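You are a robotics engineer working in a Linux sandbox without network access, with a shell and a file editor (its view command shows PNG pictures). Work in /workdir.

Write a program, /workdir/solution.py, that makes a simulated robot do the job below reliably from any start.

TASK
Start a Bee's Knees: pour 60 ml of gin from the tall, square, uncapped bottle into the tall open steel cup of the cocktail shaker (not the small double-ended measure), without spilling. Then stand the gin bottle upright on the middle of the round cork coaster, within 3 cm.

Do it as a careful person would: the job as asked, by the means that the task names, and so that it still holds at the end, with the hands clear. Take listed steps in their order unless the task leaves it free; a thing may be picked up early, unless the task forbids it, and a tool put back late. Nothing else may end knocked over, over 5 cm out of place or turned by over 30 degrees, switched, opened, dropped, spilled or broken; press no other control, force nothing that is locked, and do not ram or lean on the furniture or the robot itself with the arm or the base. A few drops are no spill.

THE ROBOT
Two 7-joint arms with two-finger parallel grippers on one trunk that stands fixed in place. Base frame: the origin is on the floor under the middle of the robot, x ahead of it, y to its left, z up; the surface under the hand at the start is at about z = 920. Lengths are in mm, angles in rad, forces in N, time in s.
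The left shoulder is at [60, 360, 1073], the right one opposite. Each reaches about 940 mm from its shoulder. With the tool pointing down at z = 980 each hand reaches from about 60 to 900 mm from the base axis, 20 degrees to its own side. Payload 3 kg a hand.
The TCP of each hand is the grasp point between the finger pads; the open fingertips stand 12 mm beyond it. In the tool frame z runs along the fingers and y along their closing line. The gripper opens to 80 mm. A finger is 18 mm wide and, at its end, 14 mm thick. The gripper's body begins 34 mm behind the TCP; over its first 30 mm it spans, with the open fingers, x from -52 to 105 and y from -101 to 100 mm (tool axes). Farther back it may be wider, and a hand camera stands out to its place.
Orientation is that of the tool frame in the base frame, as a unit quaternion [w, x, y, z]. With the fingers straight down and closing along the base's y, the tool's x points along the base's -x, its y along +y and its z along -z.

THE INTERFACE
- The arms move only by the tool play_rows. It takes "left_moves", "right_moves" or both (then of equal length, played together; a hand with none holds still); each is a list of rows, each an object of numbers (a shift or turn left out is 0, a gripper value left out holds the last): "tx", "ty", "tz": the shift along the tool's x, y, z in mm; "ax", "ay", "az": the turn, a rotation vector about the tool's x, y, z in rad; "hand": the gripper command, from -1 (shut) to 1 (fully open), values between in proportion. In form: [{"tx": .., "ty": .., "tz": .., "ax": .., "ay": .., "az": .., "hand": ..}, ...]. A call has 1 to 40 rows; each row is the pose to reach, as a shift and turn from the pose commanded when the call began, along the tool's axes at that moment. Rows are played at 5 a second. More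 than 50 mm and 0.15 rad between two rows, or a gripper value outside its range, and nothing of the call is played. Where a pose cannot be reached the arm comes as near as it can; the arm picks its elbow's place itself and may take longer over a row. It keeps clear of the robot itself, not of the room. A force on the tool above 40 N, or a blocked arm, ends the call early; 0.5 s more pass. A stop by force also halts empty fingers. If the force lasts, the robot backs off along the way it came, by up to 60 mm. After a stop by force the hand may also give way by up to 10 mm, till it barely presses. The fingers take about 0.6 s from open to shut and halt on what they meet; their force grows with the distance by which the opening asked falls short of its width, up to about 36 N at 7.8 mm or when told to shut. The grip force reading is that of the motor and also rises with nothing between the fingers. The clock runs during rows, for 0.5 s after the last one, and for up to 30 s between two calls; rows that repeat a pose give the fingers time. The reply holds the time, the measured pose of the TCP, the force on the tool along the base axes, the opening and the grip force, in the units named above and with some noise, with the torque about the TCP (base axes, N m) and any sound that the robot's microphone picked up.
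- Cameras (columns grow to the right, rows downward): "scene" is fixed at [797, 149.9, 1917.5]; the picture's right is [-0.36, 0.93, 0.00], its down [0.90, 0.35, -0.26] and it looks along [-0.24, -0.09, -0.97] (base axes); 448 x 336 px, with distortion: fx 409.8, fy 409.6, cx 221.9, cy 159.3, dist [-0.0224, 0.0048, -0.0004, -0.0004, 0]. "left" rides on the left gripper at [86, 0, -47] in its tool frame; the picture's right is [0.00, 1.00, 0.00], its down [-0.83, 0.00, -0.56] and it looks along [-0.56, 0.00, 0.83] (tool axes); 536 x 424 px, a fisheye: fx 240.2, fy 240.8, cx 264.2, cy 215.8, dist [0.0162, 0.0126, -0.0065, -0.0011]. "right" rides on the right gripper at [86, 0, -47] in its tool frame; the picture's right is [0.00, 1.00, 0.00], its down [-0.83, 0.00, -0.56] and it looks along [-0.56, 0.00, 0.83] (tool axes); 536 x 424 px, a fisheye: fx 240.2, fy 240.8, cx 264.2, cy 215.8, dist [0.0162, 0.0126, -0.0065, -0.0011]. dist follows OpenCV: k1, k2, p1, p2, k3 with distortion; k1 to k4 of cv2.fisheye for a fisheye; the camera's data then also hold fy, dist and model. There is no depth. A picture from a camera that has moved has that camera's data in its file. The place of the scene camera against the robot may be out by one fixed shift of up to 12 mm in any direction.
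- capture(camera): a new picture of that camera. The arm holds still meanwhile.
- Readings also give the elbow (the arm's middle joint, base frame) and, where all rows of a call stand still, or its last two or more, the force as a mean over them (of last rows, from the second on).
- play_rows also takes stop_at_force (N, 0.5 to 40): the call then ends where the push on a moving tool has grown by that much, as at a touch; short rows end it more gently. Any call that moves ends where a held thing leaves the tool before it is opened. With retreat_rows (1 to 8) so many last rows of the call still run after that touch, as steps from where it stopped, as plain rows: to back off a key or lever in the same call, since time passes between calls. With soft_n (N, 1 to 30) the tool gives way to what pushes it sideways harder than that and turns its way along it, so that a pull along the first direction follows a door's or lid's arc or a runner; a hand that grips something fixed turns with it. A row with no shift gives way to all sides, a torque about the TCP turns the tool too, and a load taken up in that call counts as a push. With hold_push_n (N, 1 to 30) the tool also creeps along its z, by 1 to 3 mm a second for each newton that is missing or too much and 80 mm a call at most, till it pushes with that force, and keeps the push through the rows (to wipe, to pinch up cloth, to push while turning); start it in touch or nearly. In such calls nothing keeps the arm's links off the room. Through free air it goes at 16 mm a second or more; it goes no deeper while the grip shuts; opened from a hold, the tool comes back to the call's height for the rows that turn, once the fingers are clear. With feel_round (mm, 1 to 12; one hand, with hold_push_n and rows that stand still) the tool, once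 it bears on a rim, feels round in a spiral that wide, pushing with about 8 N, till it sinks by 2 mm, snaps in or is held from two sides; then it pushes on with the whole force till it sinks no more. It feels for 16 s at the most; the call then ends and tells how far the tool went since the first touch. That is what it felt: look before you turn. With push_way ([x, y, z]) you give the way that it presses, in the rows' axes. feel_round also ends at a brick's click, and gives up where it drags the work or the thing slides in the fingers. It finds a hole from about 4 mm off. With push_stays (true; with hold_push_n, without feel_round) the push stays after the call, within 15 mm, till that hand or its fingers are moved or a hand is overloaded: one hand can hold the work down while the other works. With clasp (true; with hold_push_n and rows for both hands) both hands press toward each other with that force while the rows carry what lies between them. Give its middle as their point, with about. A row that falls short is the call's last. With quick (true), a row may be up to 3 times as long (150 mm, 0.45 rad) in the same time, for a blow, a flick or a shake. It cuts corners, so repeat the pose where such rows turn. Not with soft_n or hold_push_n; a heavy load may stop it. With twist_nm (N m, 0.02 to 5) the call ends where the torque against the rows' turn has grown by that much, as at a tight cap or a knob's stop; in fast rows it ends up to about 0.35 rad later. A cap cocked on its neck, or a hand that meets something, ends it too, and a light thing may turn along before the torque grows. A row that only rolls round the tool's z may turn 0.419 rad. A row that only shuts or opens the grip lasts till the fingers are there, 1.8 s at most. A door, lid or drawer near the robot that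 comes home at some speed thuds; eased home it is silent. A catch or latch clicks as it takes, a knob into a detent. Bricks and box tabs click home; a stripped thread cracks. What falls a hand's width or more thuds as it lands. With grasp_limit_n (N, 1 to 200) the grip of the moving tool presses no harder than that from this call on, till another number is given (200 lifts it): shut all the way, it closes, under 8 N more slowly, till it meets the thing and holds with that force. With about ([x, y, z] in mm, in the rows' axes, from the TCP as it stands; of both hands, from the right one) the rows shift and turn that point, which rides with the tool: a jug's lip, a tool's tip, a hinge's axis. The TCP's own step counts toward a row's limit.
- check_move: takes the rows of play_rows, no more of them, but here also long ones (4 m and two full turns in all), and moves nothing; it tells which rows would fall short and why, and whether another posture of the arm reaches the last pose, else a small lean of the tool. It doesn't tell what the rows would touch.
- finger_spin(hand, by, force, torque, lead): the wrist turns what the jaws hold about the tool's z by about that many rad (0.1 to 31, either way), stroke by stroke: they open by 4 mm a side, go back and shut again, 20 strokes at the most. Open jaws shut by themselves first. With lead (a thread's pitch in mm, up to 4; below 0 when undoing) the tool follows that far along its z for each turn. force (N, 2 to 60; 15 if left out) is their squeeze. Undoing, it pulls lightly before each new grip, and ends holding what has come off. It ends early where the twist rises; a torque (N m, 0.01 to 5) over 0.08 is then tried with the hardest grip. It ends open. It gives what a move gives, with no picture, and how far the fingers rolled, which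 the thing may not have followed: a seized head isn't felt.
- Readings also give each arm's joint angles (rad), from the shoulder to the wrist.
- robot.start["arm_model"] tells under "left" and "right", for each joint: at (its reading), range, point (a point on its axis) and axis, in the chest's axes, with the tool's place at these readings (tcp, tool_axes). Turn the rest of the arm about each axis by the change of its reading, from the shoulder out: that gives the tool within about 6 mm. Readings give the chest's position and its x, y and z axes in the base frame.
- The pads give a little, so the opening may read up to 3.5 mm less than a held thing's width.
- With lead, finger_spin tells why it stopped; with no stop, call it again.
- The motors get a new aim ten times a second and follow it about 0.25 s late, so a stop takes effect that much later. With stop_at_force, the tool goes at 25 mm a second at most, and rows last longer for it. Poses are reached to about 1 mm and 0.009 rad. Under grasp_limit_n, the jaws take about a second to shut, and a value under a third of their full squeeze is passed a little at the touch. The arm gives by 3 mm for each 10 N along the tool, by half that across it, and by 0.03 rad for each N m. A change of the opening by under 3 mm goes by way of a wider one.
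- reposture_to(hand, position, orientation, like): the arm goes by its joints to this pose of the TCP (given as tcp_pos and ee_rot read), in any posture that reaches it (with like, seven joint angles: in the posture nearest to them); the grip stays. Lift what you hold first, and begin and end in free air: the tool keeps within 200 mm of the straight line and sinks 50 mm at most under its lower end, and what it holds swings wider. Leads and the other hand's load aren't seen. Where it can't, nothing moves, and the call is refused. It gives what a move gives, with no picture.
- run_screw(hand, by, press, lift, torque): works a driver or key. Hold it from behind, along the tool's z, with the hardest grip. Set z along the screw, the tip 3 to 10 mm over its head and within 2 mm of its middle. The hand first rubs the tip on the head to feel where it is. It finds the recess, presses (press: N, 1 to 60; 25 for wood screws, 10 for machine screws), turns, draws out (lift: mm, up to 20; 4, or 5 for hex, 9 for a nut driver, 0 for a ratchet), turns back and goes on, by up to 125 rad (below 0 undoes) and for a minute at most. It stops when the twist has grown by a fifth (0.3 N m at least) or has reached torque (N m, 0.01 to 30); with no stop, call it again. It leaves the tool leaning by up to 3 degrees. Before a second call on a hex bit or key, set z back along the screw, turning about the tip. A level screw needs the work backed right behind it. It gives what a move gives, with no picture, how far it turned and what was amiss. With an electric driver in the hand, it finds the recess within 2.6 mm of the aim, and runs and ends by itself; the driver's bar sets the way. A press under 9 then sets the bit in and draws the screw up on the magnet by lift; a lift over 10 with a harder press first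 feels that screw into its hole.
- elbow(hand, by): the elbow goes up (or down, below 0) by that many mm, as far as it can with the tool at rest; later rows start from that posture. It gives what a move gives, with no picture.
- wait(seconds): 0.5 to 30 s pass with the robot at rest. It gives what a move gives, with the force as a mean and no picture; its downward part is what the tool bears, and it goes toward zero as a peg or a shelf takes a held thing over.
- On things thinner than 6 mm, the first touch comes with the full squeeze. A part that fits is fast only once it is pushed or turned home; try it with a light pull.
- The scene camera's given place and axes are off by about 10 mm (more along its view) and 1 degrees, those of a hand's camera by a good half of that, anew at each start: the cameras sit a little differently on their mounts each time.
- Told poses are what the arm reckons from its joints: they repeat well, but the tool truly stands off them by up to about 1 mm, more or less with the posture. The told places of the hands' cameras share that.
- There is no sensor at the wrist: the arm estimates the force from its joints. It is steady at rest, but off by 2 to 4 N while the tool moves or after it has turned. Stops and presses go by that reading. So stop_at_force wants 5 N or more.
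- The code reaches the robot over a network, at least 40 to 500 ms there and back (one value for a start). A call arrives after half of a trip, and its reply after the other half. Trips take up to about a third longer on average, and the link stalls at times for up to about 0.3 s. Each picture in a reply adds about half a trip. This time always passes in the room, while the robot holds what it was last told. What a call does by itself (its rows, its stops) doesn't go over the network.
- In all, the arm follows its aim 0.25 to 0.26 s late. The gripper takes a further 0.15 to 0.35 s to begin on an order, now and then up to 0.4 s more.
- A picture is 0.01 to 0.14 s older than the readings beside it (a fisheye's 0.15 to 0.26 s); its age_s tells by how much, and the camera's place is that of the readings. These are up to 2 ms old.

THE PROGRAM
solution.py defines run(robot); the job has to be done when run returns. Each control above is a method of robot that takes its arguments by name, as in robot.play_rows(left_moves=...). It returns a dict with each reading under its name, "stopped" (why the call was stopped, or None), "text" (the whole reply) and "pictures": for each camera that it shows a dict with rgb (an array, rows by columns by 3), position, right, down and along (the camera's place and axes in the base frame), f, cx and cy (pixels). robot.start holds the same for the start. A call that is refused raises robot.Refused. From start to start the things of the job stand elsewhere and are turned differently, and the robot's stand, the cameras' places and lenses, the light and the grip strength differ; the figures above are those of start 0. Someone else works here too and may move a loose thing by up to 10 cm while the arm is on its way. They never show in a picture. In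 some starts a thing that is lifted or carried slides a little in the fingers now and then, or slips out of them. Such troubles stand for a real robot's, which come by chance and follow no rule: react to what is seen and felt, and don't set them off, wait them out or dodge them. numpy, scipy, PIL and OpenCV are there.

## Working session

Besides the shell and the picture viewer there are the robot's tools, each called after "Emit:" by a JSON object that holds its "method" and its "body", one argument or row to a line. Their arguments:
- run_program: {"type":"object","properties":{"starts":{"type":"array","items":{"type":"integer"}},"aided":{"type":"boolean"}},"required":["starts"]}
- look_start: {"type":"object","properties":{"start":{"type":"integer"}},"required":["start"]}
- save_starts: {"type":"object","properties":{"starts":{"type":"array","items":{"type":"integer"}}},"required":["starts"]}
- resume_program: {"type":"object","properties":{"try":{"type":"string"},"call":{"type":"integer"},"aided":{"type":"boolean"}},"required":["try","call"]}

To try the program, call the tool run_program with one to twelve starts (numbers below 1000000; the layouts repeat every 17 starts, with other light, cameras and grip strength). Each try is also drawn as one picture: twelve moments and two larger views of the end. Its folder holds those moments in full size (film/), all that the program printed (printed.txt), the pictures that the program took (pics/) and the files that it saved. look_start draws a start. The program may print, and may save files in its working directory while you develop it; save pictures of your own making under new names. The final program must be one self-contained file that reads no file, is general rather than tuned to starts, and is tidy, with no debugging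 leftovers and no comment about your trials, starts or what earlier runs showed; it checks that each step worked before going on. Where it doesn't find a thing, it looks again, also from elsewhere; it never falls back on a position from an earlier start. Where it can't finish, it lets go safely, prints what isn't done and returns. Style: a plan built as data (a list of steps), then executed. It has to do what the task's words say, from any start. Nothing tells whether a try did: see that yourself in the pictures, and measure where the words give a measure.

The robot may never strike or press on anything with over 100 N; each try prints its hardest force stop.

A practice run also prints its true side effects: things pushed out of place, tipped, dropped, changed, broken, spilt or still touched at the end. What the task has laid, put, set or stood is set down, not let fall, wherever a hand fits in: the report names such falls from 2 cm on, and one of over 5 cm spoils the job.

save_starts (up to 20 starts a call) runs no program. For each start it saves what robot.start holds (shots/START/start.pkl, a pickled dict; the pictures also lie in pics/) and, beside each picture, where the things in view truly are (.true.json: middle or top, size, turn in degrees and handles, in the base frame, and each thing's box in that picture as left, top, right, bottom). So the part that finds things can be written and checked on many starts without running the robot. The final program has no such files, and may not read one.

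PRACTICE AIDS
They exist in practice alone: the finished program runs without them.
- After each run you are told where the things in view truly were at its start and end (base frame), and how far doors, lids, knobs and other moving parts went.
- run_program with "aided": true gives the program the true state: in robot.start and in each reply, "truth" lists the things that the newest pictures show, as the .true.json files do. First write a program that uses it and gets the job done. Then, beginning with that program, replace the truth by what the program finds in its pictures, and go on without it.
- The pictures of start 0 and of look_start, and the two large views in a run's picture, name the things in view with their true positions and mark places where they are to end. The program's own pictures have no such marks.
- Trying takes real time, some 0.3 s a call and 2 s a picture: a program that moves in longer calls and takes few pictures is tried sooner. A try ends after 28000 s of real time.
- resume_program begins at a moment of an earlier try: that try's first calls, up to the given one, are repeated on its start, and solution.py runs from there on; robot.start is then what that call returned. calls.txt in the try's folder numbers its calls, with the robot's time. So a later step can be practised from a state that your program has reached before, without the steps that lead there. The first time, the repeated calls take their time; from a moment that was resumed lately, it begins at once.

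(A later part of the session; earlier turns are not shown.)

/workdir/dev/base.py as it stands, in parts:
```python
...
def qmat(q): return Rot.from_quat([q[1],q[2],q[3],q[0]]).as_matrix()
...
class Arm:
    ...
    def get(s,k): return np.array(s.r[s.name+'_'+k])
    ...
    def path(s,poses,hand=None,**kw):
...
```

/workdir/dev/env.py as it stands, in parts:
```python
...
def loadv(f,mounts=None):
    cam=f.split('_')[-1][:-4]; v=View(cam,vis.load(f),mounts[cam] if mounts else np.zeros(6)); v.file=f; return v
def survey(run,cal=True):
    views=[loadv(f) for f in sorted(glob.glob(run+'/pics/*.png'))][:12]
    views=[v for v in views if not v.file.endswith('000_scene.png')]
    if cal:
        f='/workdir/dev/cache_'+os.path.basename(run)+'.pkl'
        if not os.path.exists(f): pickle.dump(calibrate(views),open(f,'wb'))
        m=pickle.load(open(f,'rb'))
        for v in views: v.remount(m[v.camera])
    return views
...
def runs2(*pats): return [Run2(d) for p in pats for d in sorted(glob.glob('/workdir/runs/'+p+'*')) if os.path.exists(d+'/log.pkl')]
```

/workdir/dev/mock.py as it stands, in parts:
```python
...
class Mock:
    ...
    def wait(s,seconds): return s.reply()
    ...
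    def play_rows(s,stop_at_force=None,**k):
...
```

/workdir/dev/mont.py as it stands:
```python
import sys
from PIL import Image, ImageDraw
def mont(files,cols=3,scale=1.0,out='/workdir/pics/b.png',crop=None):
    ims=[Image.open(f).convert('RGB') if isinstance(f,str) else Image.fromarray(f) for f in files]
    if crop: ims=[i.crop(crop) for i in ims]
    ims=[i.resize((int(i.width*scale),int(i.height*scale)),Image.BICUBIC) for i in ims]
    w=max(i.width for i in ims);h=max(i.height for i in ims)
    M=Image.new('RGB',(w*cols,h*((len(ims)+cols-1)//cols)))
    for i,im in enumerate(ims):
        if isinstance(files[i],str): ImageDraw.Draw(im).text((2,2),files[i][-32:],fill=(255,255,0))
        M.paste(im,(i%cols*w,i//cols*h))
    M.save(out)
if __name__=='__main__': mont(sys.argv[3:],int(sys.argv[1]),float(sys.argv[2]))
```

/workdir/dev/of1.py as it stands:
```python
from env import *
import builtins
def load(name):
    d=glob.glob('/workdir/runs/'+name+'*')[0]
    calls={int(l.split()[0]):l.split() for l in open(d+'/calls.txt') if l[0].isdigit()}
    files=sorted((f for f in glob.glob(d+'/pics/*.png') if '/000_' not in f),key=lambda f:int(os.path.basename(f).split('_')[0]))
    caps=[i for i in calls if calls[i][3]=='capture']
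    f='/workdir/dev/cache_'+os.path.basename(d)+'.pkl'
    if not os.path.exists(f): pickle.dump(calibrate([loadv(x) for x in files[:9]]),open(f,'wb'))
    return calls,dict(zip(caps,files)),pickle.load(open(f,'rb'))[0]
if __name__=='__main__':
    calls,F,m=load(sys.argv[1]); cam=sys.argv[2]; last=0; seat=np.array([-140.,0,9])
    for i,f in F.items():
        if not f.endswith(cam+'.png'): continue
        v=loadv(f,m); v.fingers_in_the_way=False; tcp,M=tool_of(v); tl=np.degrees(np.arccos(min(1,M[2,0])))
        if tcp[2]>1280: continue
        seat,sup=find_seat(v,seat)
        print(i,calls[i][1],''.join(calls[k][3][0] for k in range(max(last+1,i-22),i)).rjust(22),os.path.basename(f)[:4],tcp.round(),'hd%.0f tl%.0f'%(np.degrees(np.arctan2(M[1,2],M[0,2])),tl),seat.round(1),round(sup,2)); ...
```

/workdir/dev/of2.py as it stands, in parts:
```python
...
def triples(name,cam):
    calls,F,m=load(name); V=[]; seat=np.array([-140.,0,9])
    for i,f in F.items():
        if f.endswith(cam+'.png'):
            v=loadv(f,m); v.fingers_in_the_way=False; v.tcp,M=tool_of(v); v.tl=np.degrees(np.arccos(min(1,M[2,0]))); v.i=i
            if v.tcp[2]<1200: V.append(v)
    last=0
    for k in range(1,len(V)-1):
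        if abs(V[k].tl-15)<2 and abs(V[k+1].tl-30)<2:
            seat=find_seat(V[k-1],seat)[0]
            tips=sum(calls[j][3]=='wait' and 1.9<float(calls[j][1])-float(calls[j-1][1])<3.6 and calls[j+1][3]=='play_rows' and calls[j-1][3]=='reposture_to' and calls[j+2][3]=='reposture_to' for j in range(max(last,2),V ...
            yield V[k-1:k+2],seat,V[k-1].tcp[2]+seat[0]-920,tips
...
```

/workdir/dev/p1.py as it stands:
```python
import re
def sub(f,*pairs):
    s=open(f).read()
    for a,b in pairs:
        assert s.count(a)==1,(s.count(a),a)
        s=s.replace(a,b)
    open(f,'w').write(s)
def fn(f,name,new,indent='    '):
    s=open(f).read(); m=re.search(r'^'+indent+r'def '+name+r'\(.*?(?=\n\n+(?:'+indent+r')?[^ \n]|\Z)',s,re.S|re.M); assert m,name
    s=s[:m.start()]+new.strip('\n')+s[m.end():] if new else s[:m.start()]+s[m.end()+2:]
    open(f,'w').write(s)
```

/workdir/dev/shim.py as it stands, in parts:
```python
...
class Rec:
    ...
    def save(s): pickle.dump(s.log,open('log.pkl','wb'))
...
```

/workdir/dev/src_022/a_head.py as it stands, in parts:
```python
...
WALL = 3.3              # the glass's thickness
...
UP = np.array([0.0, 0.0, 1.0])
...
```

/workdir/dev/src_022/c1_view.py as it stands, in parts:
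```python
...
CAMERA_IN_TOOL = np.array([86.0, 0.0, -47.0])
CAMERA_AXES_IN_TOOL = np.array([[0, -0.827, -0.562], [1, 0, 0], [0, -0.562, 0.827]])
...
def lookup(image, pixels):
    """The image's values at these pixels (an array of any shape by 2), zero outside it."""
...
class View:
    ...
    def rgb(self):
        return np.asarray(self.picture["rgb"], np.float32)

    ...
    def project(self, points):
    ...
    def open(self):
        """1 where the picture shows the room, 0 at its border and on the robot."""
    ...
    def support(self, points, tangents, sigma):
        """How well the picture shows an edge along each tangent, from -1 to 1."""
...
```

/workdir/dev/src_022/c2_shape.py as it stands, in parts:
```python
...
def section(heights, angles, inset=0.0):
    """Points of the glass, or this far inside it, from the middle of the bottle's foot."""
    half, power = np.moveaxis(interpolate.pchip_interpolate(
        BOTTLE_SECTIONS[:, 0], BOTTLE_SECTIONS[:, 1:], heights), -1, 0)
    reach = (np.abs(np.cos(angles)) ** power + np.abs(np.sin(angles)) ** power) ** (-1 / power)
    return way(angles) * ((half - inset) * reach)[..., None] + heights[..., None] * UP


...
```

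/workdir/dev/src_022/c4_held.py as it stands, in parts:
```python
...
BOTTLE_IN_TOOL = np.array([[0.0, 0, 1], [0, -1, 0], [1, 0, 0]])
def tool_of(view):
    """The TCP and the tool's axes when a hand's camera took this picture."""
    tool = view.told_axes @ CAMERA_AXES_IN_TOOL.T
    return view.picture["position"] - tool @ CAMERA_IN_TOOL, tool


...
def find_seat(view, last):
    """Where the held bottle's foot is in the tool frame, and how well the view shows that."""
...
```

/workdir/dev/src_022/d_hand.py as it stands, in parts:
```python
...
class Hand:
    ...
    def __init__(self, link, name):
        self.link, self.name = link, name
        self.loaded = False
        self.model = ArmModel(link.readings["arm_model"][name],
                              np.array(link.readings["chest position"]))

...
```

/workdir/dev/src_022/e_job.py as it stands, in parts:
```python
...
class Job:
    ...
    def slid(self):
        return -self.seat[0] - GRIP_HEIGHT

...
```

```bash
cd /workdir/dev; cat > of3.py <<'E'
from of2 import *
want=list(map(int,sys.argv[3:])); rows=[]
for vs,seat,se,tips in triples(*sys.argv[1:3]):
    if vs[0].i not in want: continue
    row=[]; levels=np.arange(192,158,-.2)-se
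    wall=section(np.zeros(300),np.radians(np.linspace(-100,100,300)),WALL)
    for view in vs:
        tcp,tool=tool_of(view); axes=tool@BOTTLE_IN_TOOL
        edge=(wall-np.outer(wall@axes[2]/axes[2,2],UP))@axes.T
        pts=tcp+tool@seat+edge+levels[:,None,None]*axes[:,2]
        im=u8(1.5*lookup(view.rgb,view.project(pts))).copy(); im[10::25,:8]=(255,0,0); im[-1]=0; im[:,-1]=0
        row.append(im)
    row.append(cv2.resize(u8(1.5*vs[0].rgb[40:260,100:430]),(255,170)))
    rows.append(np.hstack(row))
Image.fromarray(np.vstack(rows)).save('/workdir/pics/b.png')
E
python of3.py 022_start300008 right 216 286 334 468 574 596
```

```text
(no output)
```

View /workdir/pics/b.png

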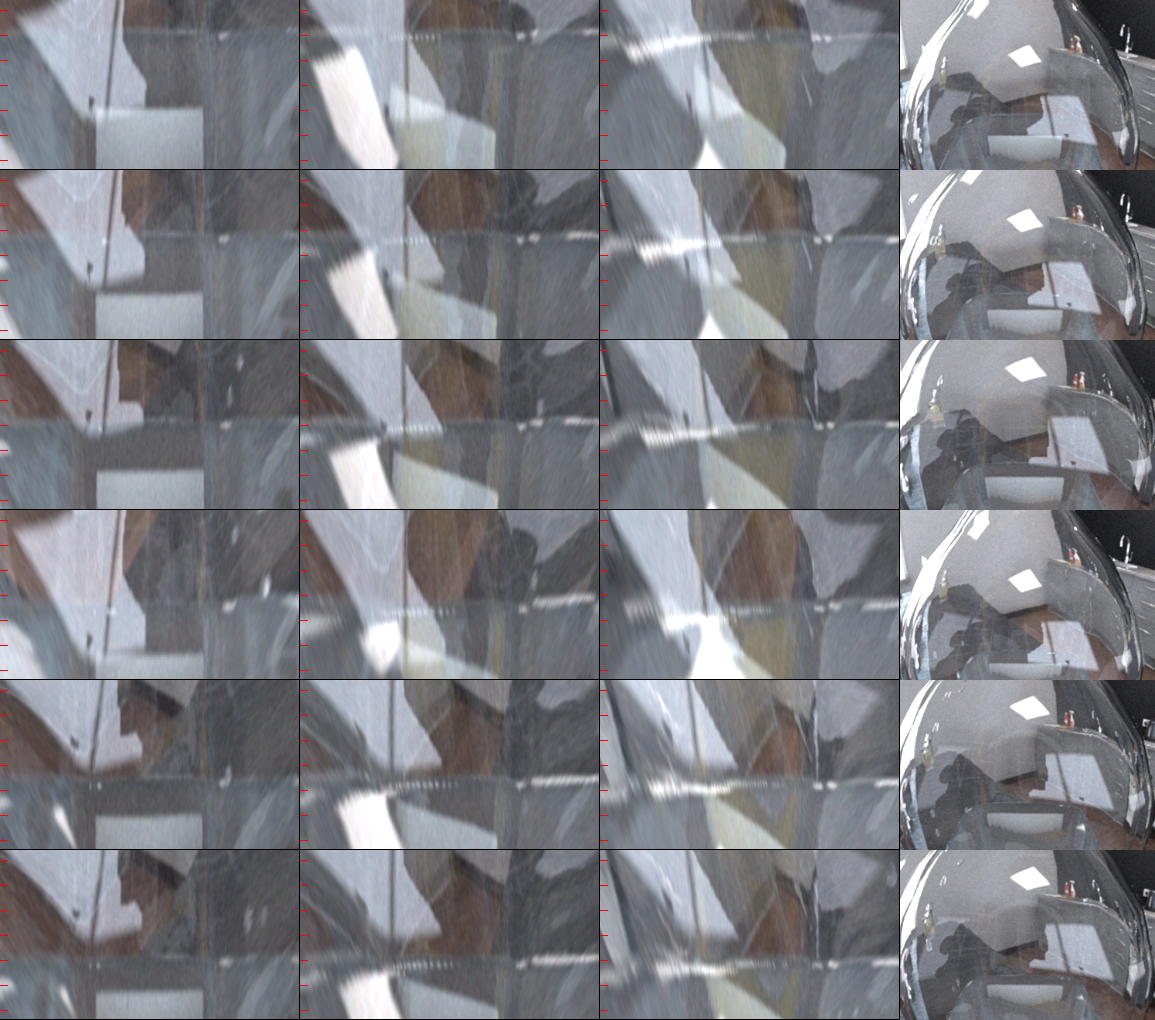

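```bash
cd /workdir/dev; cat > of4.py <<'E'
from of1 import *
def triples(name):
    calls,F,m=load(name); V=[]; seat=np.array([-140.,0,9])
    import json
    for i,f in F.items():
        if f.endswith('scene.png'): continue
        j=json.load(open(f[:-3]+'json')); A=np.column_stack([j[k] for k in('right','down','along')])@CAMERA_AXES_IN_TOOL.T; tcp=j['position']-A@CAMERA_IN_TOOL
        if tcp[2]<1200: V.append((i,f,np.degrees(np.arccos(min(1,A[2,0]))),tcp))
    last=0
    for k in range(1,len(V)-1):
        if abs(V[k][2]-15)<2 and abs(V[k+1][2]-30)<2:
            vs=[loadv(x[1],m) for x in V[k-1:k+2]]
            for v in vs: v.fingers_in_the_way=False
            seat=find_seat(vs[0],seat)[0]; s2=find_seat(vs[2],seat)[0]
            tips=sum(calls[j][3]=='wait' and 1.9<float(calls[j][1])-float(calls[j-1][1])<3.6 and calls[j+1][3]=='play_rows' and calls[j-1][3]=='reposture_to' and calls[j+2][3]=='reposture_to' for j in range(max(last,2),V[k][0])); last=V[k][0]
            se=V[k-1][3][2]+seat[0]-920; rest=se<12; se*=rest
            L=np.arange(155,200,.1); S=[]; sign=np.sign(tool_of(vs[2])[1][2,1])
            wall=section(np.zeros(100),sign*np.radians(np.arange(-99,100,2.)),WALL)
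            for view in vs:
                tcp,tool=tool_of(view); axes=tool@BOTTLE_IN_TOOL
                edge=(wall-np.outer(wall@axes[2]/axes[2,2],UP))@axes.T
                pts=tcp+tool@seat+edge+(L-se)[:,None,None]*axes[:,2]
                S.append(view.support(pts,.3*np.gradient(edge,axis=0),1.).reshape(len(L),20,5).mean(2))
            yield dict(run=name,i=V[k-1][0],files=[x[1] for x in V[k-1:k+2]],seat=seat,slide=seat[0]-s2[0],se=se,rest=rest,tips=tips,S=np.float32(S))
if __name__=='__main__':
    for p in sys.argv[1:]:
        R=[]
        for d in sorted(glob.glob('/workdir/runs/'+p+'*')):
            if not os.path.exists(d+'/calls.txt'): continue
            try: R+=list(triples(os.path.basename(d)))
            except Exception as e: print(d,repr(e))
        pickle.dump(R,open('reads_'+p+'.pkl','wb')); print(p,len(R))
E
sed -i "s#d=glob.glob('/workdir/runs/'+name+'\*')\[0\]#d=sorted(glob.glob('/workdir/runs/'+name+'*'))[0]#" of1.py
(python of4.py 017 019 021 &  python of4.py 020 022 023; wait) 2>&1 | tail
```

```text
020 54
022 77
023 13
017 31
019 50
021 89
```

```bash
cd /workdir/dev; cat > of5.py <<'E'
import pickle,glob,numpy as np,itertools,sys
from scipy import ndimage
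np.set_printoptions(linewidth=200,suppress=True,precision=2)
G=lambda a,s,**k: ndimage.gaussian_filter1d(a,s,**k)
R=[r for f in sorted(glob.glob('reads_*.pkl')) for r in pickle.load(open(f,'rb'))]
L=np.arange(155,200,.1)
def agg(S,a,b,how):
    P=G(S[:,:,a:b],10,axis=1).transpose(1,0,2).reshape(len(L),-1)
    if how=='mean': return P.mean(1)
    if how=='med': return np.median(P,1)
    if how=='low': return np.sort(P,1)[:,:P.shape[1]*3//4].mean(1)
    if how=='trim': return np.sort(P,1)[:,P.shape[1]//4:P.shape[1]*3//4].mean(1)
    if how=='clip': return np.clip(P,0,.3).mean(1)
good=[r for r in R if abs(r['slide'])<1]
for r in good: r['band']=agg(r['S'],1,19,'trim').argmax()
if __name__=='__main__':
  print(len(R),len(good))
  for (a,b),how in itertools.product([(4,16),(2,18),(0,20)],['mean','med','low','trim','clip']):
    o=[]
    for r in good:
        p=agg(r['S'],a,b,how); near=abs(L-L[r['band']])<=3.5
        o.append((p[near].max(),p[~near].max(),L[p.argmax()]-L[r['band']]))
    o=np.array(o); q=o[:,1]/o[:,0]
    print(a,b,how.ljust(5),'peak',np.percentile(o[:,0],[0,1,5,50]),'rival/peak',np.percentile(q,[50,90,95,99,100]),'>.9:',(q>.9).sum(),'>.7:',(q>.7).sum())
E
python of5.py
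```

```text
314 257
4 16 mean  peak [0.15 0.16 0.18 0.28] rival/peak [0.32 0.59 0.85 0.9  0.96] >.9: 2 >.7: 16
4 16 med   peak [0.14 0.14 0.17 0.29] rival/peak [0.29 0.51 0.76 1.04 1.05] >.9: 12 >.7: 15
4 16 low   peak [0.1  0.11 0.12 0.24] rival/peak [0.16 0.4  0.52 0.69 0.74] >.9: 0 >.7: 3
4 16 trim  peak [0.14 0.15 0.17 0.28] rival/peak [0.29 0.5  0.76 0.91 0.97] >.9: 6 >.7: 14
4 16 clip  peak [0.15 0.16 0.17 0.25] rival/peak [0.43 0.63 0.8  0.91 0.93] >.9: 5 >.7: 18
2 18 mean  peak [0.18 0.19 0.2  0.29] rival/peak [0.33 0.55 0.64 0.72 0.79] >.9: 0 >.7: 7
2 18 med   peak [0.16 0.17 0.21 0.3 ] rival/peak [0.27 0.44 0.52 0.65 0.84] >.9: 0 >.7: 1
2 18 low   peak [0.12 0.12 0.14 0.25] rival/peak [0.18 0.34 0.41 0.5  0.56] >.9: 0 >.7: 0
2 18 trim  peak [0.18 0.19 0.2  0.3 ] rival/peak [0.29 0.47 0.56 0.6  0.67] >.9: 0 >.7: 0
2 18 clip  peak [0.18 0.18 0.18 0.25] rival/peak [0.42 0.59 0.69 0.74 0.77] >.9: 0 >.7: 12
0 20 mean  peak [0.21 0.21 0.22 0.3 ] rival/peak [0.35 0.53 0.57 0.66 0.72] >.9: 0 >.7: 1
0 20 med   peak [0.2  0.23 0.24 0.31] rival/peak [0.27 0.41 0.46 0.54 0.64] >.9: 0 >.7: 0
0 20 low   peak [0.14 0.15 0.16 0.26] rival/peak [0.19 0.33 0.36 0.49 0.57] >.9: 0 >.7: 0
0 20 trim  peak [0.21 0.21 0.23 0.31] rival/peak [0.29 0.42 0.46 0.54 0.65] >.9: 0 >.7: 0
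0 20 clip  peak [0.19 0.19 0.2  0.26] rival/peak [0.42 0.57 0.62 0.7  0.77] >.9: 0 >.7: 3
```

```bash
cd /workdir/dev; cat > of6.py <<'E'
from of5 import *
from scipy.stats import trim_mean
def prof(S,a,b,s,order,how):
    P=G(S[:,:,a:b],s,axis=1,order=order).transpose(1,0,2).reshape(len(L),-1)
    return P.mean(1) if how=='mean' else trim_mean(P,.25,axis=1)
def est(r,kind,a,b,s,how,views=slice(None)):
    k=r['band']; S=r['S'][views]
    if kind=='peak': return L[k-15+prof(S,a,b,s,0,how)[k-15:k+15].argmax()]
    if kind=='up': return L[k+prof(S,a,b,s,1,how)[k:k+35].argmin()]
    if kind=='up25': return L[k+prof(S,a,b,s,1,how)[k:k+25].argmin()]
    if kind=='down': return L[k-30+prof(S,a,b,s,1,how)[k-30:k].argmax()]
    if kind=='mid': return (est(r,'up25',a,b,s,how,views)+est(r,'down',a,b,s,how,views))/2
    if kind=='mix': return (est(r,'up25',a,b,s,how,views)+est(r,'peak',a,b,12,how,views))/2
n=0;run=None
for r in R:
    if r['run']!=run: n=0; run=r['run']
    n+=r['tips']; r['n']=n; r['slid']=-r['seat'][0]-140+r['se']
first=np.array([r['n']==0 and r['rest'] for r in good]); slid=np.array([r['slid'] for r in good]); cor=.068*np.clip(slid,0,12)
if __name__=='__main__':
  print(first.sum())
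  for kind,s in [('peak',10),('peak',15),('up',6),('up25',6),('down',6),('mid',6),('mix',6)]:
    for (a,b),how in [((4,16),'mean'),((4,16),'trim'),((0,20),'mean'),((0,20),'trim')]:
        e=np.array([est(r,kind,a,b,s,how) for r in good]); ev=np.array([[est(r,kind,a,b,s,how,slice(k,k+1)) for k in range(3)] for r in good])
        f=(e-cor)[first]; d=ev-ev.mean(1,keepdims=True)
        print(kind.ljust(4),s,a,b,how,'first %.2f sd %.2f'%(f.mean(),f.std()),np.percentile(f-f.mean(),[0,100]),'slope %.3f'%np.polyfit(slid[first],e[first],1)[0],'view bias',d.mean(0),'sd',d.std(0))
E
python of6.py
```

```text
72
peak 10 4 16 mean first 182.02 sd 4.79 [-11.52   4.51] slope 0.135 view bias [ 0.07  0.05 -0.11] sd [0.27 0.21 0.29]
peak 10 4 16 trim first 182.05 sd 4.76 [-11.35   4.58] slope 0.126 view bias [ 0.07  0.03 -0.1 ] sd [0.33 0.28 0.38]
peak 10 0 20 mean first 182.18 sd 4.75 [-11.47   4.46] slope 0.129 view bias [ 0.15  0.1  -0.25] sd [0.25 0.19 0.26]
peak 10 0 20 trim first 182.18 sd 4.74 [-11.45   4.55] slope 0.120 view bias [ 0.14  0.06 -0.2 ] sd [0.31 0.24 0.3 ]
peak 15 4 16 mean first 181.92 sd 4.79 [-11.58   4.31] slope 0.134 view bias [ 0.11  0.04 -0.15] sd [0.27 0.19 0.28]
peak 15 4 16 trim first 181.95 sd 4.74 [-11.61   4.38] slope 0.127 view bias [ 0.1   0.02 -0.13] sd [0.32 0.27 0.37]
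peak 15 0 20 mean first 182.02 sd 4.75 [-11.52   4.41] slope 0.134 view bias [ 0.17  0.1  -0.27] sd [0.27 0.2  0.27]
peak 15 0 20 trim first 182.03 sd 4.74 [-11.6   4.4] slope 0.126 view bias [ 0.17  0.07 -0.24] sd [0.33 0.25 0.31]
up   6 4 16 mean first 183.62 sd 4.81 [-11.72   4.31] slope 0.134 view bias [-0.05 -0.02  0.07] sd [0.23 0.18 0.25]
up   6 4 16 trim first 183.60 sd 4.83 [-11.8    4.33] slope 0.132 view bias [-0.07 -0.03  0.1 ] sd [0.22 0.18 0.25]
up   6 0 20 mean first 183.76 sd 4.82 [-11.66   4.37] slope 0.128 view bias [ 0.05  0.04 -0.1 ] sd [0.21 0.18 0.24]
up   6 0 20 trim first 183.75 sd 4.79 [-11.61   4.11] slope 0.125 view bias [ 0.05  0.05 -0.1 ] sd [0.23 0.23 0.27]
up25 6 4 16 mean first 183.61 sd 4.81 [-11.71   4.32] slope 0.133 view bias [-0.06 -0.02  0.08] sd [0.2  0.17 0.21]
up25 6 4 16 trim first 183.59 sd 4.82 [-11.79   4.34] slope 0.131 view bias [-0.07 -0.02  0.1 ] sd [0.21 0.18 0.24]
up25 6 0 20 mean first 183.75 sd 4.81 [-11.65   4.38] slope 0.126 view bias [ 0.05  0.04 -0.1 ] sd [0.19 0.17 0.22]
up25 6 0 20 trim first 183.74 sd 4.79 [-11.6    4.12] slope 0.124 view bias [ 0.05  0.05 -0.1 ] sd [0.22 0.2  0.26]
down 6 4 16 mean first 180.39 sd 4.79 [-10.88   5.55] slope 0.137 view bias [ 0.14  0.07 -0.22] sd [0.56 0.56 0.61]
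down 6 4 16 trim first 180.52 sd 4.84 [-10.82   5.61] slope 0.151 view bias [ 0.12  0.09 -0.21] sd [0.57 0.58 0.6 ]
down 6 0 20 mean first 180.56 sd 4.61 [-10.96   5.47] slope 0.132 view bias [ 0.3   0.15 -0.45] sd [0.62 0.59 0.6 ]
down 6 0 20 trim first 180.82 sd 4.65 [-11.12   5.31] slope 0.156 view bias [ 0.24  0.18 -0.42] sd [0.61 0.56 0.62]
mid  6 4 16 mean first 182.00 sd 4.78 [-11.3    4.93] slope 0.135 view bias [ 0.04  0.03 -0.07] sd [0.31 0.3  0.33]
mid  6 4 16 trim first 182.05 sd 4.81 [-11.3    4.98] slope 0.141 view bias [ 0.02  0.03 -0.05] sd [0.31 0.32 0.34]
mid  6 0 20 mean first 182.16 sd 4.70 [-11.31   4.92] slope 0.129 view bias [ 0.18  0.1  -0.28] sd [0.34 0.32 0.33]
mid  6 0 20 trim first 182.28 sd 4.71 [-11.29   4.65] slope 0.140 view bias [ 0.14  0.11 -0.26] sd [0.34 0.31 0.35]
mix  6 4 16 mean first 182.79 sd 4.80 [-11.64   4.39] slope 0.133 view bias [ 0.01  0.01 -0.02] sd [0.21 0.15 0.22]
mix  6 4 16 trim first 182.79 sd 4.79 [-11.59   4.39] slope 0.129 view bias [ 0.01 -0.   -0.01] sd [0.23 0.18 0.26]
mix  6 0 20 mean first 182.93 sd 4.77 [-11.58   4.4 ] slope 0.129 view bias [ 0.11  0.07 -0.18] sd [0.2  0.15 0.2 ]
mix  6 0 20 trim first 182.92 sd 4.76 [-11.53   4.21] slope 0.124 view bias [ 0.11  0.06 -0.16] sd [0.23 0.18 0.23]
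```

```bash
cd /workdir/dev; python - <<'E'
from p1 import *
sub('of6.py',("first=np.array([r['n']==0 and r['rest'] for r in good])","first=np.array([r['rest'] and (k==0 or good[k-1]['run']!=r['run']) and L[r['band']]>182.5 for k,r in enumerate(good)])"),
("[('peak',10),('peak',15),('up',6),('up25',6),('down',6),('mid',6),('mix',6)]","[('peak',10),('up',6),('up25',6),('mix',6)]"))
E
cat >> of6.py <<'E'
  for r in np.array(good)[first]: print(r['run'],int(r['run'].split('start')[1])%17,'slid %.1f se %.1f z %.1f'%(r['slid'],r['se'],r['seat'][2]),np.array([est(r,'up25',a,b,6,'trim') for a,b in[(0,20),(6,14),(0,3),(17,20)]])-.068*np.clip(r['slid'],0,12))
E
python of6.py
```

```text
48
peak 10 4 16 mean first 184.83 sd 0.61 [-1.78  1.71] slope 0.072 view bias [ 0.07  0.05 -0.11] sd [0.27 0.21 0.29]
peak 10 4 16 trim first 184.85 sd 0.64 [-1.9   1.79] slope 0.065 view bias [ 0.07  0.03 -0.1 ] sd [0.33 0.28 0.38]
peak 10 0 20 mean first 184.94 sd 0.58 [-1.8   1.69] slope 0.067 view bias [ 0.15  0.1  -0.25] sd [0.25 0.19 0.26]
peak 10 0 20 trim first 184.95 sd 0.59 [-1.91  1.78] slope 0.056 view bias [ 0.14  0.06 -0.2 ] sd [0.31 0.24 0.3 ]
up   6 4 16 mean first 186.42 sd 0.67 [-2.18  1.51] slope 0.075 view bias [-0.05 -0.02  0.07] sd [0.23 0.18 0.25]
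up   6 4 16 trim first 186.41 sd 0.69 [-2.16  1.52] slope 0.073 view bias [-0.07 -0.03  0.1 ] sd [0.22 0.18 0.25]
up   6 0 20 mean first 186.57 sd 0.65 [-2.23  1.56] slope 0.067 view bias [ 0.05  0.04 -0.1 ] sd [0.21 0.18 0.24]
up   6 0 20 trim first 186.55 sd 0.65 [-2.11  1.31] slope 0.063 view bias [ 0.05  0.05 -0.1 ] sd [0.23 0.23 0.27]
up25 6 4 16 mean first 186.41 sd 0.65 [-2.17  1.52] slope 0.073 view bias [-0.06 -0.02  0.08] sd [0.2  0.17 0.21]
up25 6 4 16 trim first 186.39 sd 0.66 [-2.15  1.54] slope 0.071 view bias [-0.07 -0.02  0.1 ] sd [0.21 0.18 0.24]
up25 6 0 20 mean first 186.56 sd 0.63 [-2.21  1.57] slope 0.064 view bias [ 0.05  0.04 -0.1 ] sd [0.19 0.17 0.22]
up25 6 0 20 trim first 186.54 sd 0.63 [-2.1   1.32] slope 0.061 view bias [ 0.05  0.05 -0.1 ] sd [0.22 0.2  0.26]
mix  6 4 16 mean first 185.59 sd 0.62 [-2.    1.59] slope 0.073 view bias [ 0.01  0.01 -0.02] sd [0.21 0.15 0.22]
mix  6 4 16 trim first 185.59 sd 0.63 [-2.05  1.59] slope 0.069 view bias [ 0.01 -0.   -0.01] sd [0.23 0.18 0.26]
mix  6 0 20 mean first 185.71 sd 0.60 [-2.02  1.62] slope 0.067 view bias [ 0.11  0.07 -0.18] sd [0.2  0.15 0.2 ]
mix  6 0 20 trim first 185.71 sd 0.59 [-2.01  1.42] slope 0.061 view bias [ 0.11  0.06 -0.16] sd [0.23 0.18 0.23]
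017_start102 0 slid 0.3 se 0.7 z 9.9 [186.98 186.58 187.28 185.68]
017_start104 2 slid 0.1 se -0.3 z 10.0 [185.89 185.79 186.69 185.69]
017_start110 8 slid -0.9 se 1.9 z 9.2 [186.1 186.  186.2 186.2]
017_start114 12 slid 7.0 se 0.9 z 9.9 [187.32 187.32 187.32 187.32]
017_start66 15 slid 0.6 se 5.4 z 8.9 [187.86 187.86 188.06 186.56]
019_start171 1 slid 0.5 se 1.1 z 10.2 [186.87 186.57 187.27 186.97]
019_start173 3 slid 0.0 se 0.3 z 9.1 [187.2 187.1 187.9 187.3]
019_start174 4 slid -0.7 se 1.2 z 9.7 [186.9 186.6 187.3 186.6]
019_start175 5 slid -0.1 se -0.7 z 9.7 [186.3 186.4 186.8 186.5]
019_start176 6 slid 2.5 se 0.7 z 11.9 [186.23 186.23 187.13 185.53]
019_start177 7 slid -0.6 se 2.2 z 9.3 [187.1 186.7 187.5 187.2]
019_start181 11 slid -0.1 se 2.5 z 7.6 [187.7 187.4 188.2 187.2]
019_start183 13 slid 0.0 se 0.0 z 11.4 [187.  187.1 187.9 186.6]
019_start184 14 slid 14.3 se 0.5 z 10.5 [186.38 186.58 186.28 185.78]
019_start186 16 slid 5.9 se 0.8 z 11.5 [186.6 186.  187.  186.7]
020_start1024 4 slid 15.1 se 0.4 z 9.8 [185.98 185.88 186.38 186.48]
020_start1025 5 slid 9.9 se -0.3 z 10.0 [186.73 186.73 186.93 185.13]
020_start1027 7 slid -0.3 se 0.6 z 10.7 [185.7 185.7 185.6 185.6]
020_start1028 8 slid 0.8 se -2.0 z 7.1 [184.44 184.24 184.54 184.44]
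020_start1029 9 slid -0.9 se -0.2 z 9.3 [186.  185.8 186.7 186.1]
020_start1032 12 slid 5.1 se -0.4 z 9.9 [187.15 187.05 187.45 186.95]
020_start1035 15 slid 2.4 se 0.2 z 11.7 [186.04 186.04 187.24 185.94]
020_start1036 16 slid -0.2 se -0.8 z 9.9 [186.  185.5 186.6 185.3]
021_start1020 0 slid 5.4 se 2.5 z 8.2 [187.73 187.93 189.03 187.43]
021_start1022 2 slid 13.9 se 0.3 z 10.8 [185.78 185.68 186.98 186.98]
021_start1023 3 slid 5.5 se 0.7 z 11.2 [186.73 186.93 186.93 185.43]
021_start51001 1 slid -0.3 se 1.3 z 10.2 [186.5 186.3 186.9 186.5]
021_start51006 6 slid -0.8 se -0.4 z 8.4 [185.2 184.8 186.1 185.3]
021_start51008 8 slid 10.4 se 1.1 z 15.8 [187.4 186.9 187.8 186.4]
021_start51010 10 slid 0.3 se 0.9 z 9.3 [186.88 186.58 187.18 186.78]
021_start51011 11 slid 0.1 se -0.2 z 10.1 [186.49 185.79 187.39 186.29]
021_start51012 12 slid -0.6 se -0.4 z 9.8 [186.6 186.5 186.8 186.1]
021_start51014 14 slid 4.0 se 0.2 z 8.9 [186.63 186.53 187.33 187.33]
021_start51016 16 slid 8.7 se 0.1 z 11.0 [185.71 185.61 186.51 185.21]
022_start300001 2 slid -1.3 se -0.9 z 9.1 [186.1 186.3 186.3 186.2]
022_start300002 3 slid 11.0 se 0.4 z 14.3 [186.55 186.65 186.75 186.45]
022_start300003 4 slid 7.0 se 0.5 z 9.5 [186.63 186.33 187.23 186.63]
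022_start300004 5 slid -0.5 se -0.6 z 11.1 [186.2 186.2 186.6 186.1]
022_start300005 6 slid 0.1 se 1.1 z 9.7 [186.59 186.59 187.09 186.39]
022_start300006 7 slid -0.0 se 1.1 z 10.4 [186.3 186.2 186.5 186.5]
022_start300007 8 slid 6.4 se 0.7 z 9.9 [186.86 186.76 187.36 187.36]
022_start300008 9 slid 9.6 se 0.0 z 12.0 [186.34 186.64 186.04 186.14]
022_start300009 10 slid 0.2 se 1.5 z 8.8 [186.89 186.89 187.19 187.09]
022_start300010 11 slid -0.4 se 0.7 z 9.7 [186.7 186.3 187.3 186.7]
022_start300011 12 slid -0.3 se 0.4 z 9.5 [187.1 187.1 187.3 186.6]
022_start300012 13 slid 0.5 se 0.6 z 5.8 [186.07 186.07 187.07 185.77]
023_start300003 4 slid 5.2 se 0.8 z 9.3 [186.75 186.55 187.35 186.85]
023_start300008 9 slid -0.6 se 0.1 z 9.9 [186.7 186.6 187.2 186.9]
```

```bash
cd /workdir/dev; cat > of7.py <<'E'
from of6 import *
for run,g in itertools.groupby(good,lambda r:r['run']):
    g=list(g); e=np.array([est(r,'mix',0,20,6,'trim')-.068*np.clip(r['slid'],0,12)*r['rest'] for r in g])
    if run[:3] in sys.argv[1:]: print(run[:3],run[9:],'%.1f'%e[0],' '.join(('%.1f'%((e[0]-x)*4.75))+('(s%.0f)'%r['slid'] if r['slid']>3 else '') for x,r in zip(e,g)))
E
python of7.py 019 020 021 022 023
```

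```text
019 171 186.1 0.0 40.6 55.2 63.4
019 173 186.4 0.0 37.1 54.0 64.8
019 174 186.1 0.0 41.3 57.7 62.9
019 175 185.3 0.0 48.2 61.3
019 176 185.5 0.0 40.8(s9) 52.8(s3) 59.0(s4)
019 177 186.2 0.0 41.6 58.9 65.1
019 181 186.7 0.0 37.2(s4) 58.3(s11) 67.0(s4)
019 183 186.2 0.0 18.8 44.7 58.4
019 184 185.7 0.0(s14) -0.2(s14) 0.2(s14) 0.7(s14) -1.2 40.6(s5) 61.4(s10) 64.3(s10)
019 186 185.7 0.0(s6) 38.5(s6) 56.3(s7) 65.1
020 1024 185.0 0.0(s15) 14.9 38.1(s7) 54.6(s12) 60.1(s8)
020 1025 185.7 0.0(s10) 30.6(s10) 42.7 52.3 54.5(s4) 54.3
020 1027 184.9 0.0 -2.9 13.5(s4) 26.1(s7)
020 1028 183.7 0.0
020 1029 185.1 0.0 29.2 46.8 56.5
020 1030 185.0 0.0(s4) 32.3(s4) 42.7(s4) 54.4(s4) 56.3(s4)
020 1032 186.0 0.0(s5) 31.2(s8) 48.0(s8) 54.2 58.9(s10)
020 1035 185.4 0.0 27.2(s4) 41.6(s16) 39.8 60.0(s6) 60.3
020 1036 185.1 0.0 31.5 47.9 55.8 59.7
021 1020 187.1 0.0(s5) 19.7 35.8(s5) 48.3 53.5 61.9(s10)
021 1022 185.1 0.0(s14) 28.4 46.5(s13) 55.6(s14) 56.9
021 1023 185.9 0.0(s5) 32.2(s11) 49.9(s8) 54.8 56.3(s13) 61.2(s13)
021 51001 185.6 0.0 28.8 44.9 55.8 57.7
021 51006 184.4 0.0 23.8 35.6 49.6 55.3(s4) 58.9(s6) 62.6(s8) 64.7
021 51008 186.4 0.0(s10) 3.4(s6) 16.9 52.1 45.5 58.6
021 51010 186.1 0.0 37.3 50.9 55.9 58.6
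021 51011 185.7 0.0 35.8 47.6 56.1 59.2
021 51012 185.6 0.0 28.7 42.6 57.7
021 51014 185.8 0.0(s4) 28.1(s5) 38.9(s13) 47.9 57.8(s5)
021 51016 185.0 0.0(s9) 15.0 36.0 50.4 50.4 50.6(s8) 50.9 54.0 62.2(s9)
022 300001 185.4 0.0 29.4 41.3 54.4 58.5
022 300002 185.8 0.0(s11) 14.1 29.1 55.0(s7) 62.3(s12)
022 300003 185.8 0.0(s7) 26.3(s8) 43.7(s13) 56.2 61.5(s4)
022 300004 185.4 0.0 29.4 47.7 53.7 61.0
022 300005 185.8 0.0 30.4 46.6 53.6 60.2
022 300006 185.5 0.0 34.4 46.3 54.6 59.4
022 300007 186.0 0.0(s6) 26.4 43.7 53.9(s4) 58.3(s10)
022 300008 185.8 0.0(s10) 29.7(s8) 49.0(s13) 44.7 56.6(s14) 55.9(s14) 55.9(s14) 55.4(s14) 56.3(s14) 57.3(s14) 57.0(s14) 56.6(s14) 59.6 69.7
022 300009 186.3 0.0 35.2 48.2 51.5
022 300010 185.7 0.0 30.0 44.7 53.8 55.8
022 300011 186.0 0.0 33.2(s5)
022 300012 185.4 0.0 9.5(s4) 28.3(s7) 34.8 52.7(s11) 52.1 54.6 59.3(s4)
023 300003 185.9 0.0(s5) 27.7(s8) 45.1(s8) 49.2(s14) 54.4 63.2
023 300008 185.8 0.0 28.7(s4) 46.9(s4) 54.7(s4) 56.9(s4)
```

```bash
cd /workdir/dev; cat > st1.py <<'E'
from env import *
for r in runs2('017','019','020','021','023'):
    for l in r.lines:
        if l[2]=='Could' and 'did not arrive' in l[3]:
            i=int(l[0]); h='left' if 'left' in l[3] else 'right'; print(r.name,l[3][:60])
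            print('  ',[m[3].strip() for m in r.lines if m[2]=='SEAT' and int(m[0])<i][-1:])
            for k in range(i-6,i+3):
                n,kw,R=r.log[k]
                if h+'_tcp_pos' in R:
                    t=np.array(R[h+'_tcp_pos']); M=qmat(R[h+'_ee_rot']); t0=t if k==i-6 else t0
                    print('  ',k,n[:4],len(kw.get(h+'_moves',[])),'z%.1f'%t[2],((t-t0)@M).round(1),'F',(np.array(R[h+'_force'])@M).round(1),'T',(np.array(R[h+'_ft_torque'])@M).round(2),R[h+'_width'],R[h+'_grip_force'],(R.get('stopped') or '')[:17], np.round(R[h+'_joint angles'],2) if k==i else '')
E
python st1.py
```

```text
017_start114 not pour the gin into the shaker's cup: the left hand did no
   ['[-157.3    0.3   12. ] 0.26 74.9 39.6']Traceback (most recent call last):
  File "/workdir/dev/st1.py", line 10, in <module>
    t=np.array(R[h+'_tcp_pos']); M=qmat(R[h+'_ee_rot']); t0=t if k==i-6 else t0
                                                                             ^^
NameError: name 't0' is not defined. Did you mean: 't'?
```

```bash
cd /workdir/dev; sed -i 's/t0=t if k==i-6 else t0/t0=np.array(r.log[i][2][h+"_tcp_pos"])/' st1.py; python st1.py
```

```text
017_start114 not pour the gin into the shaker's cup: the left hand did no
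   ['[-157.3    0.3   12. ] 0.26 74.9 39.6']
   138 play 3 z1091.4 [15.4 -0.1  2.4] F [-11.7  -0.2  -0.3] T [ 0.08 -0.32  0.06] 74.9 39.7  
   139 play 11 z1078.8 [2.8 0.4 2.1] F [-8.9  1.6 -0.5] T [ 0.2  -0.01  0.01] 74.9 39.5 stopped in row 10 
   140 play 4 z1078.7 [2.7 0.2 1.7] F [-9.1  0.2  0.3] T [-0.09  0.13  0.01] 74.9 40.1 stopped in row 3  
   141 play 3 z1080.0 [4.  0.6 0.8] F [-1.3  0.1 -2.6] T [-0.1   0.24 -0.04] 80.0 0.0  
   142 play 5 z1078.7 [2.7 0.4 0.2] F [-0.5  1.1 -2. ] T [ 0.11 -0.17  0.12] 80.0 0.0 stopped in row 3  
   143 play 4 z1076.0 [0. 0. 0.] F [-1.9 -1.7 -1.6] T [-0.11  0.22 -0.09] 80.0 0.0 stopped in row 3  [ 0.83  0.32 -0.14  2.02 -1.71  1.37 -0.78]
   144 play 3 z1076.4 [ 0.4 -0.1  1. ] F [-1.3 -2.1 -2.7] T [-0.19  0.18 -0.06] 80.0 0.0  
   145 play 8 z1076.3 [  0.3  -0.5 -59.5] F [-0.1 -1.5 -0.4] T [-0.27  0.02  0.04] 80.0 0.1  
020_start1025 not pour the gin into the shaker's cup: the right hand did n
   ['[-188.2    0.     7.5] 0.22 74.5 31.8']
   231 play 4 z1109.6 [ 8.9 -0.1  7.9] F [-2.3  2.1 -0.8] T [-0.07 -0.01 -0.29] 74.5 32.1 stopped in row 3  
   232 play 4 z1109.6 [ 8.9 -0.   8.2] F [-0.8  3.2 -1.3] T [-0.04  0.06 -0.16] 74.5 32.0 stopped in row 4  
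   233 play 3 z1110.2 [ 9.5 -1.   9. ] F [ 0.4  2.8 -0. ] T [0.08 0.22 0.1 ] 79.9 0.1  
   234 play 3 z1108.8 [ 8.1 -1.3 -0.9] F [-1.7  2.3  1. ] T [0.07 0.15 0.32] 79.9 0.1  
   235 play 10 z1103.7 [ 3.  -0.2  0.3] F [-1.7  1.   1.3] T [-0.18  0.15 -0.18] 79.9 0.1 stopped in row 3  
   236 play 9 z1100.7 [0. 0. 0.] F [0.7 1.7 1.3] T [ 0.13 -0.13  0.07] 79.9 0.1 stopped in row 3  [ 0.74  0.54 -0.44  1.69  2.02  1.32  0.96]
   237 play 3 z1101.0 [ 0.3 -0.5 -0.4] F [1.6 2.7 1.2] T [ 0.18 -0.17 -0.01] 79.9 0.1  
   238 play 8 z1101.4 [  0.6  -0.9 -56. ] F [2.4 1.2 2.4] T [ 0.15 -0.21  0.01] 79.9 0.0  
021_start1023 not pour the gin into the shaker's cup: the right hand did n
   ['[-188.1   -0.2   10.8] 0.21 74.5 45.4']
   172 play 4 z1109.7 [13.2  0.3  8.3] F [-9.3 -0.1  0.7] T [-0.08 -0.02 -0.07] 74.5 44.1 stopped in row 3  
   173 play 4 z1109.7 [13.2  0.3  8.2] F [-8.5  0.1  0.6] T [-0.13 -0.06  0.02] 74.5 45.2 stopped in row 3  
   174 play 3 z1109.9 [13.4 -0.4  8.2] F [0.9 1.  0.6] T [-0.1  -0.16 -0.06] 80.1 0.0  
   175 play 2 z1109.6 [13.1 -0.1 -1.6] F [0.4 0.9 2. ] T [-0.15 -0.15  0.03] 80.1 0.1  
   176 play 10 z1099.6 [ 3.1  0.7 -1.4] F [-0.7  1.7 -1.5] T [-0.1   0.22 -0.11] 80.1 0.1 stopped in row 4  
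   177 play 9 z1096.5 [0. 0. 0.] F [-0.3  2.3 -0.1] T [ 0.06 -0.12  0.05] 80.1 0.2 stopped in row 3  [0.06 0.55 0.05 1.62 1.26 1.95 0.91]
   178 play 3 z1096.6 [ 0.1  0.3 -0.3] F [ 2.   3.1 -0.2] T [ 0.18 -0.18  0.05] 80.1 0.1  
   179 play 8 z1096.5 [ -0.3  -0.5 -57. ] F [ 0.7  0.1 -0.2] T [ 0.07 -0.09  0.12] 80.1 0.0  
021_start51016 not pour the gin into the shaker's cup: the right hand did n
   ['[-192.7   -0.2    7.5] 0.2 74.6 22.2']
   189 play 4 z1113.2 [7.9 0.6 9.3] F [-7.3 -1.3 -0.1] T [ 0.11 -0.15  0.21] 74.6 22.0 stopped in row 4  
   190 play 4 z1113.2 [ 7.9 -0.1  9.1] F [-10.2  -2.7   0.3] T [0.   0.17 0.26] 74.6 22.0 stopped in row 4  
   191 play 3 z1112.3 [7.  0.1 8.5] F [-1.9 -0.8  3.5] T [ 0.01  0.22 -0.03] 80.1 0.0  
   192 play 3 z1112.4 [ 7.1  0.9 -0.9] F [ 0.8 -2.2  2.5] T [-0.11  0.04  0.15] 80.1 0.0  
   193 play 11 z1108.4 [ 3.1  0.4 -1.2] F [-1.9 -2.1 -1.4] T [-0.03  0.05 -0.2 ] 80.1 0.1 stopped in row 3  
   194 play 10 z1105.3 [0. 0. 0.] F [-1.  -1.2 -0.3] T [ 0.04  0.22 -0.09] 80.1 0.0 stopped in row 3  [ 0.97  0.7  -0.36  1.4  -1.61  1.05 -1.  ]
   195 play 3 z1105.7 [0.4 0.7 0.1] F [ 1.  -1.6  0.7] T [ 0.08  0.11 -0.03] 80.1 0.0  
   196 play 8 z1105.5 [  0.1   1.1 -56.2] F [0.3 0.  1.4] T [0.09 0.01 0.03] 80.1 0.1  
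```

```bash
cd /workdir; cat > solution.py <<'E'
import numpy as np
def run(robot):
    def show(tag,r):
        b=[t for t in r.get('truth') or [] if t['name']=='gin bottle']
        print(tag,r['right_tcp_pos'],r['right_force'],r.get('right_mean force'),(r['stopped'] or '')[:20],b and b[0]['centre'])
    show('start',robot.start)
    show('guard10',robot.play_rows(right_moves=[{'tx':-2*k} for k in range(1,6)],stop_at_force=10))
    show('guard10',robot.play_rows(right_moves=[{'tx':-2*k} for k in range(1,6)],stop_at_force=10))
    show('guard16',robot.play_rows(right_moves=[{'tx':-2*k} for k in range(1,6)],stop_at_force=16))
    show('wait',robot.wait(seconds=.5))
    show('guard6',robot.play_rows(right_moves=[{'tx':-2*k} for k in range(1,6)],stop_at_force=6))
    show('free',robot.play_rows(right_moves=[{'tx':-2*k} for k in range(1,4)]))
    show('wait',robot.wait(seconds=.5))
    show('guard6',robot.play_rows(right_moves=[{'tx':-2*k} for k in range(1,6)],stop_at_force=6))
E
```

```text
(no output)
```

Emit:
{"method": "resume_program", "body": {
  "try": "021_start1023",
  "call": 175
}}

```text
start 1023: the program ran to its end; ended at 322 s after 8 calls; force stops 0; side effects: gin bottle is still touched; picture: runs/024_start1023/film.png
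truly, at the start (base frame, mm): gin bottle middle [736.0, -45.0, 1072.0], turned 2.0 degrees; cocktail shaker middle [445.0, -168.0, 995.0], turned 89.0 degrees; coaster middle [524.0, 165.0, 923.0], turned -164.0 degrees
truly, at the end (base frame, mm): gin bottle middle [591.0, -71.0, 1072.0], turned 30.0 degrees; cocktail shaker middle [445.0, -168.0, 995.0], turned 89.0 degrees; coaster middle [524.0, 165.0, 923.0], turned -164.0 degrees; middle bar drawer middle [503.0, -50.0, 771.0], slid to 0.0 (shut 0.0, open 320.0); cocktail glass middle [894.0, 56.0, 979.0], turned 90.0 degrees; shaker lid middle [697.0, -410.0, 956.0], turned 90.0 degrees; gin bottle cap middle [670.0, 260.0, 929.0], turned 90.0 degrees; jigger middle [835.0, -435.0, 978.0], turned 90.0 degrees; coupe glass middle [965.0, 155.0, 979.0], turned 90.0 degrees
truly, parts that move: empty swing-top bottle stopper turns from 0 (shut) to 180 (open) degrees: -0 at the start, -0 to -0 on the way, -0 at the end; empty swing-top bottle bail turns from 0 (shut) to 170 (open) degrees: -0 at the start, -0 to -0 on the way, -0 at the end; middle bar drawer slides from 0 (shut) to 320 (open) mm: 0 at the start, 0 to 0 on the way, 0 at the end
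start [598.0, -87.9, 1109.7] [-0.4, 2.2, 0.4] None  []
guard10 [598.6, -88.2, 1100.3] [2.7, 2.1, 2.1] None  []
guard10 [598.4, -88.7, 1089.8] [4.0, -0.7, 3.0] None  []
guard16 [598.5, -88.3, 1080.0] [4.3, 1.6, 3.1] None  []
wait [598.4, -88.1, 1079.9] [4.3, 1.5, 2.6] [4.33, 1.47, 2.53]  []
guard6 [598.9, -87.9, 1077.4] [1.6, 0.6, -1.2] None stopped in row 3 (ri []
free [598.1, -88.1, 1073.9] [3.4, 2.5, 2.6] None  []
wait [598.1, -88.1, 1073.8] [3.3, 2.4, 2.2] [3.35, 2.41, 2.26]  []
guard6 [598.6, -88.1, 1069.8] [1.9, 1.0, -1.1] None stopped in row 3 (ri []
```

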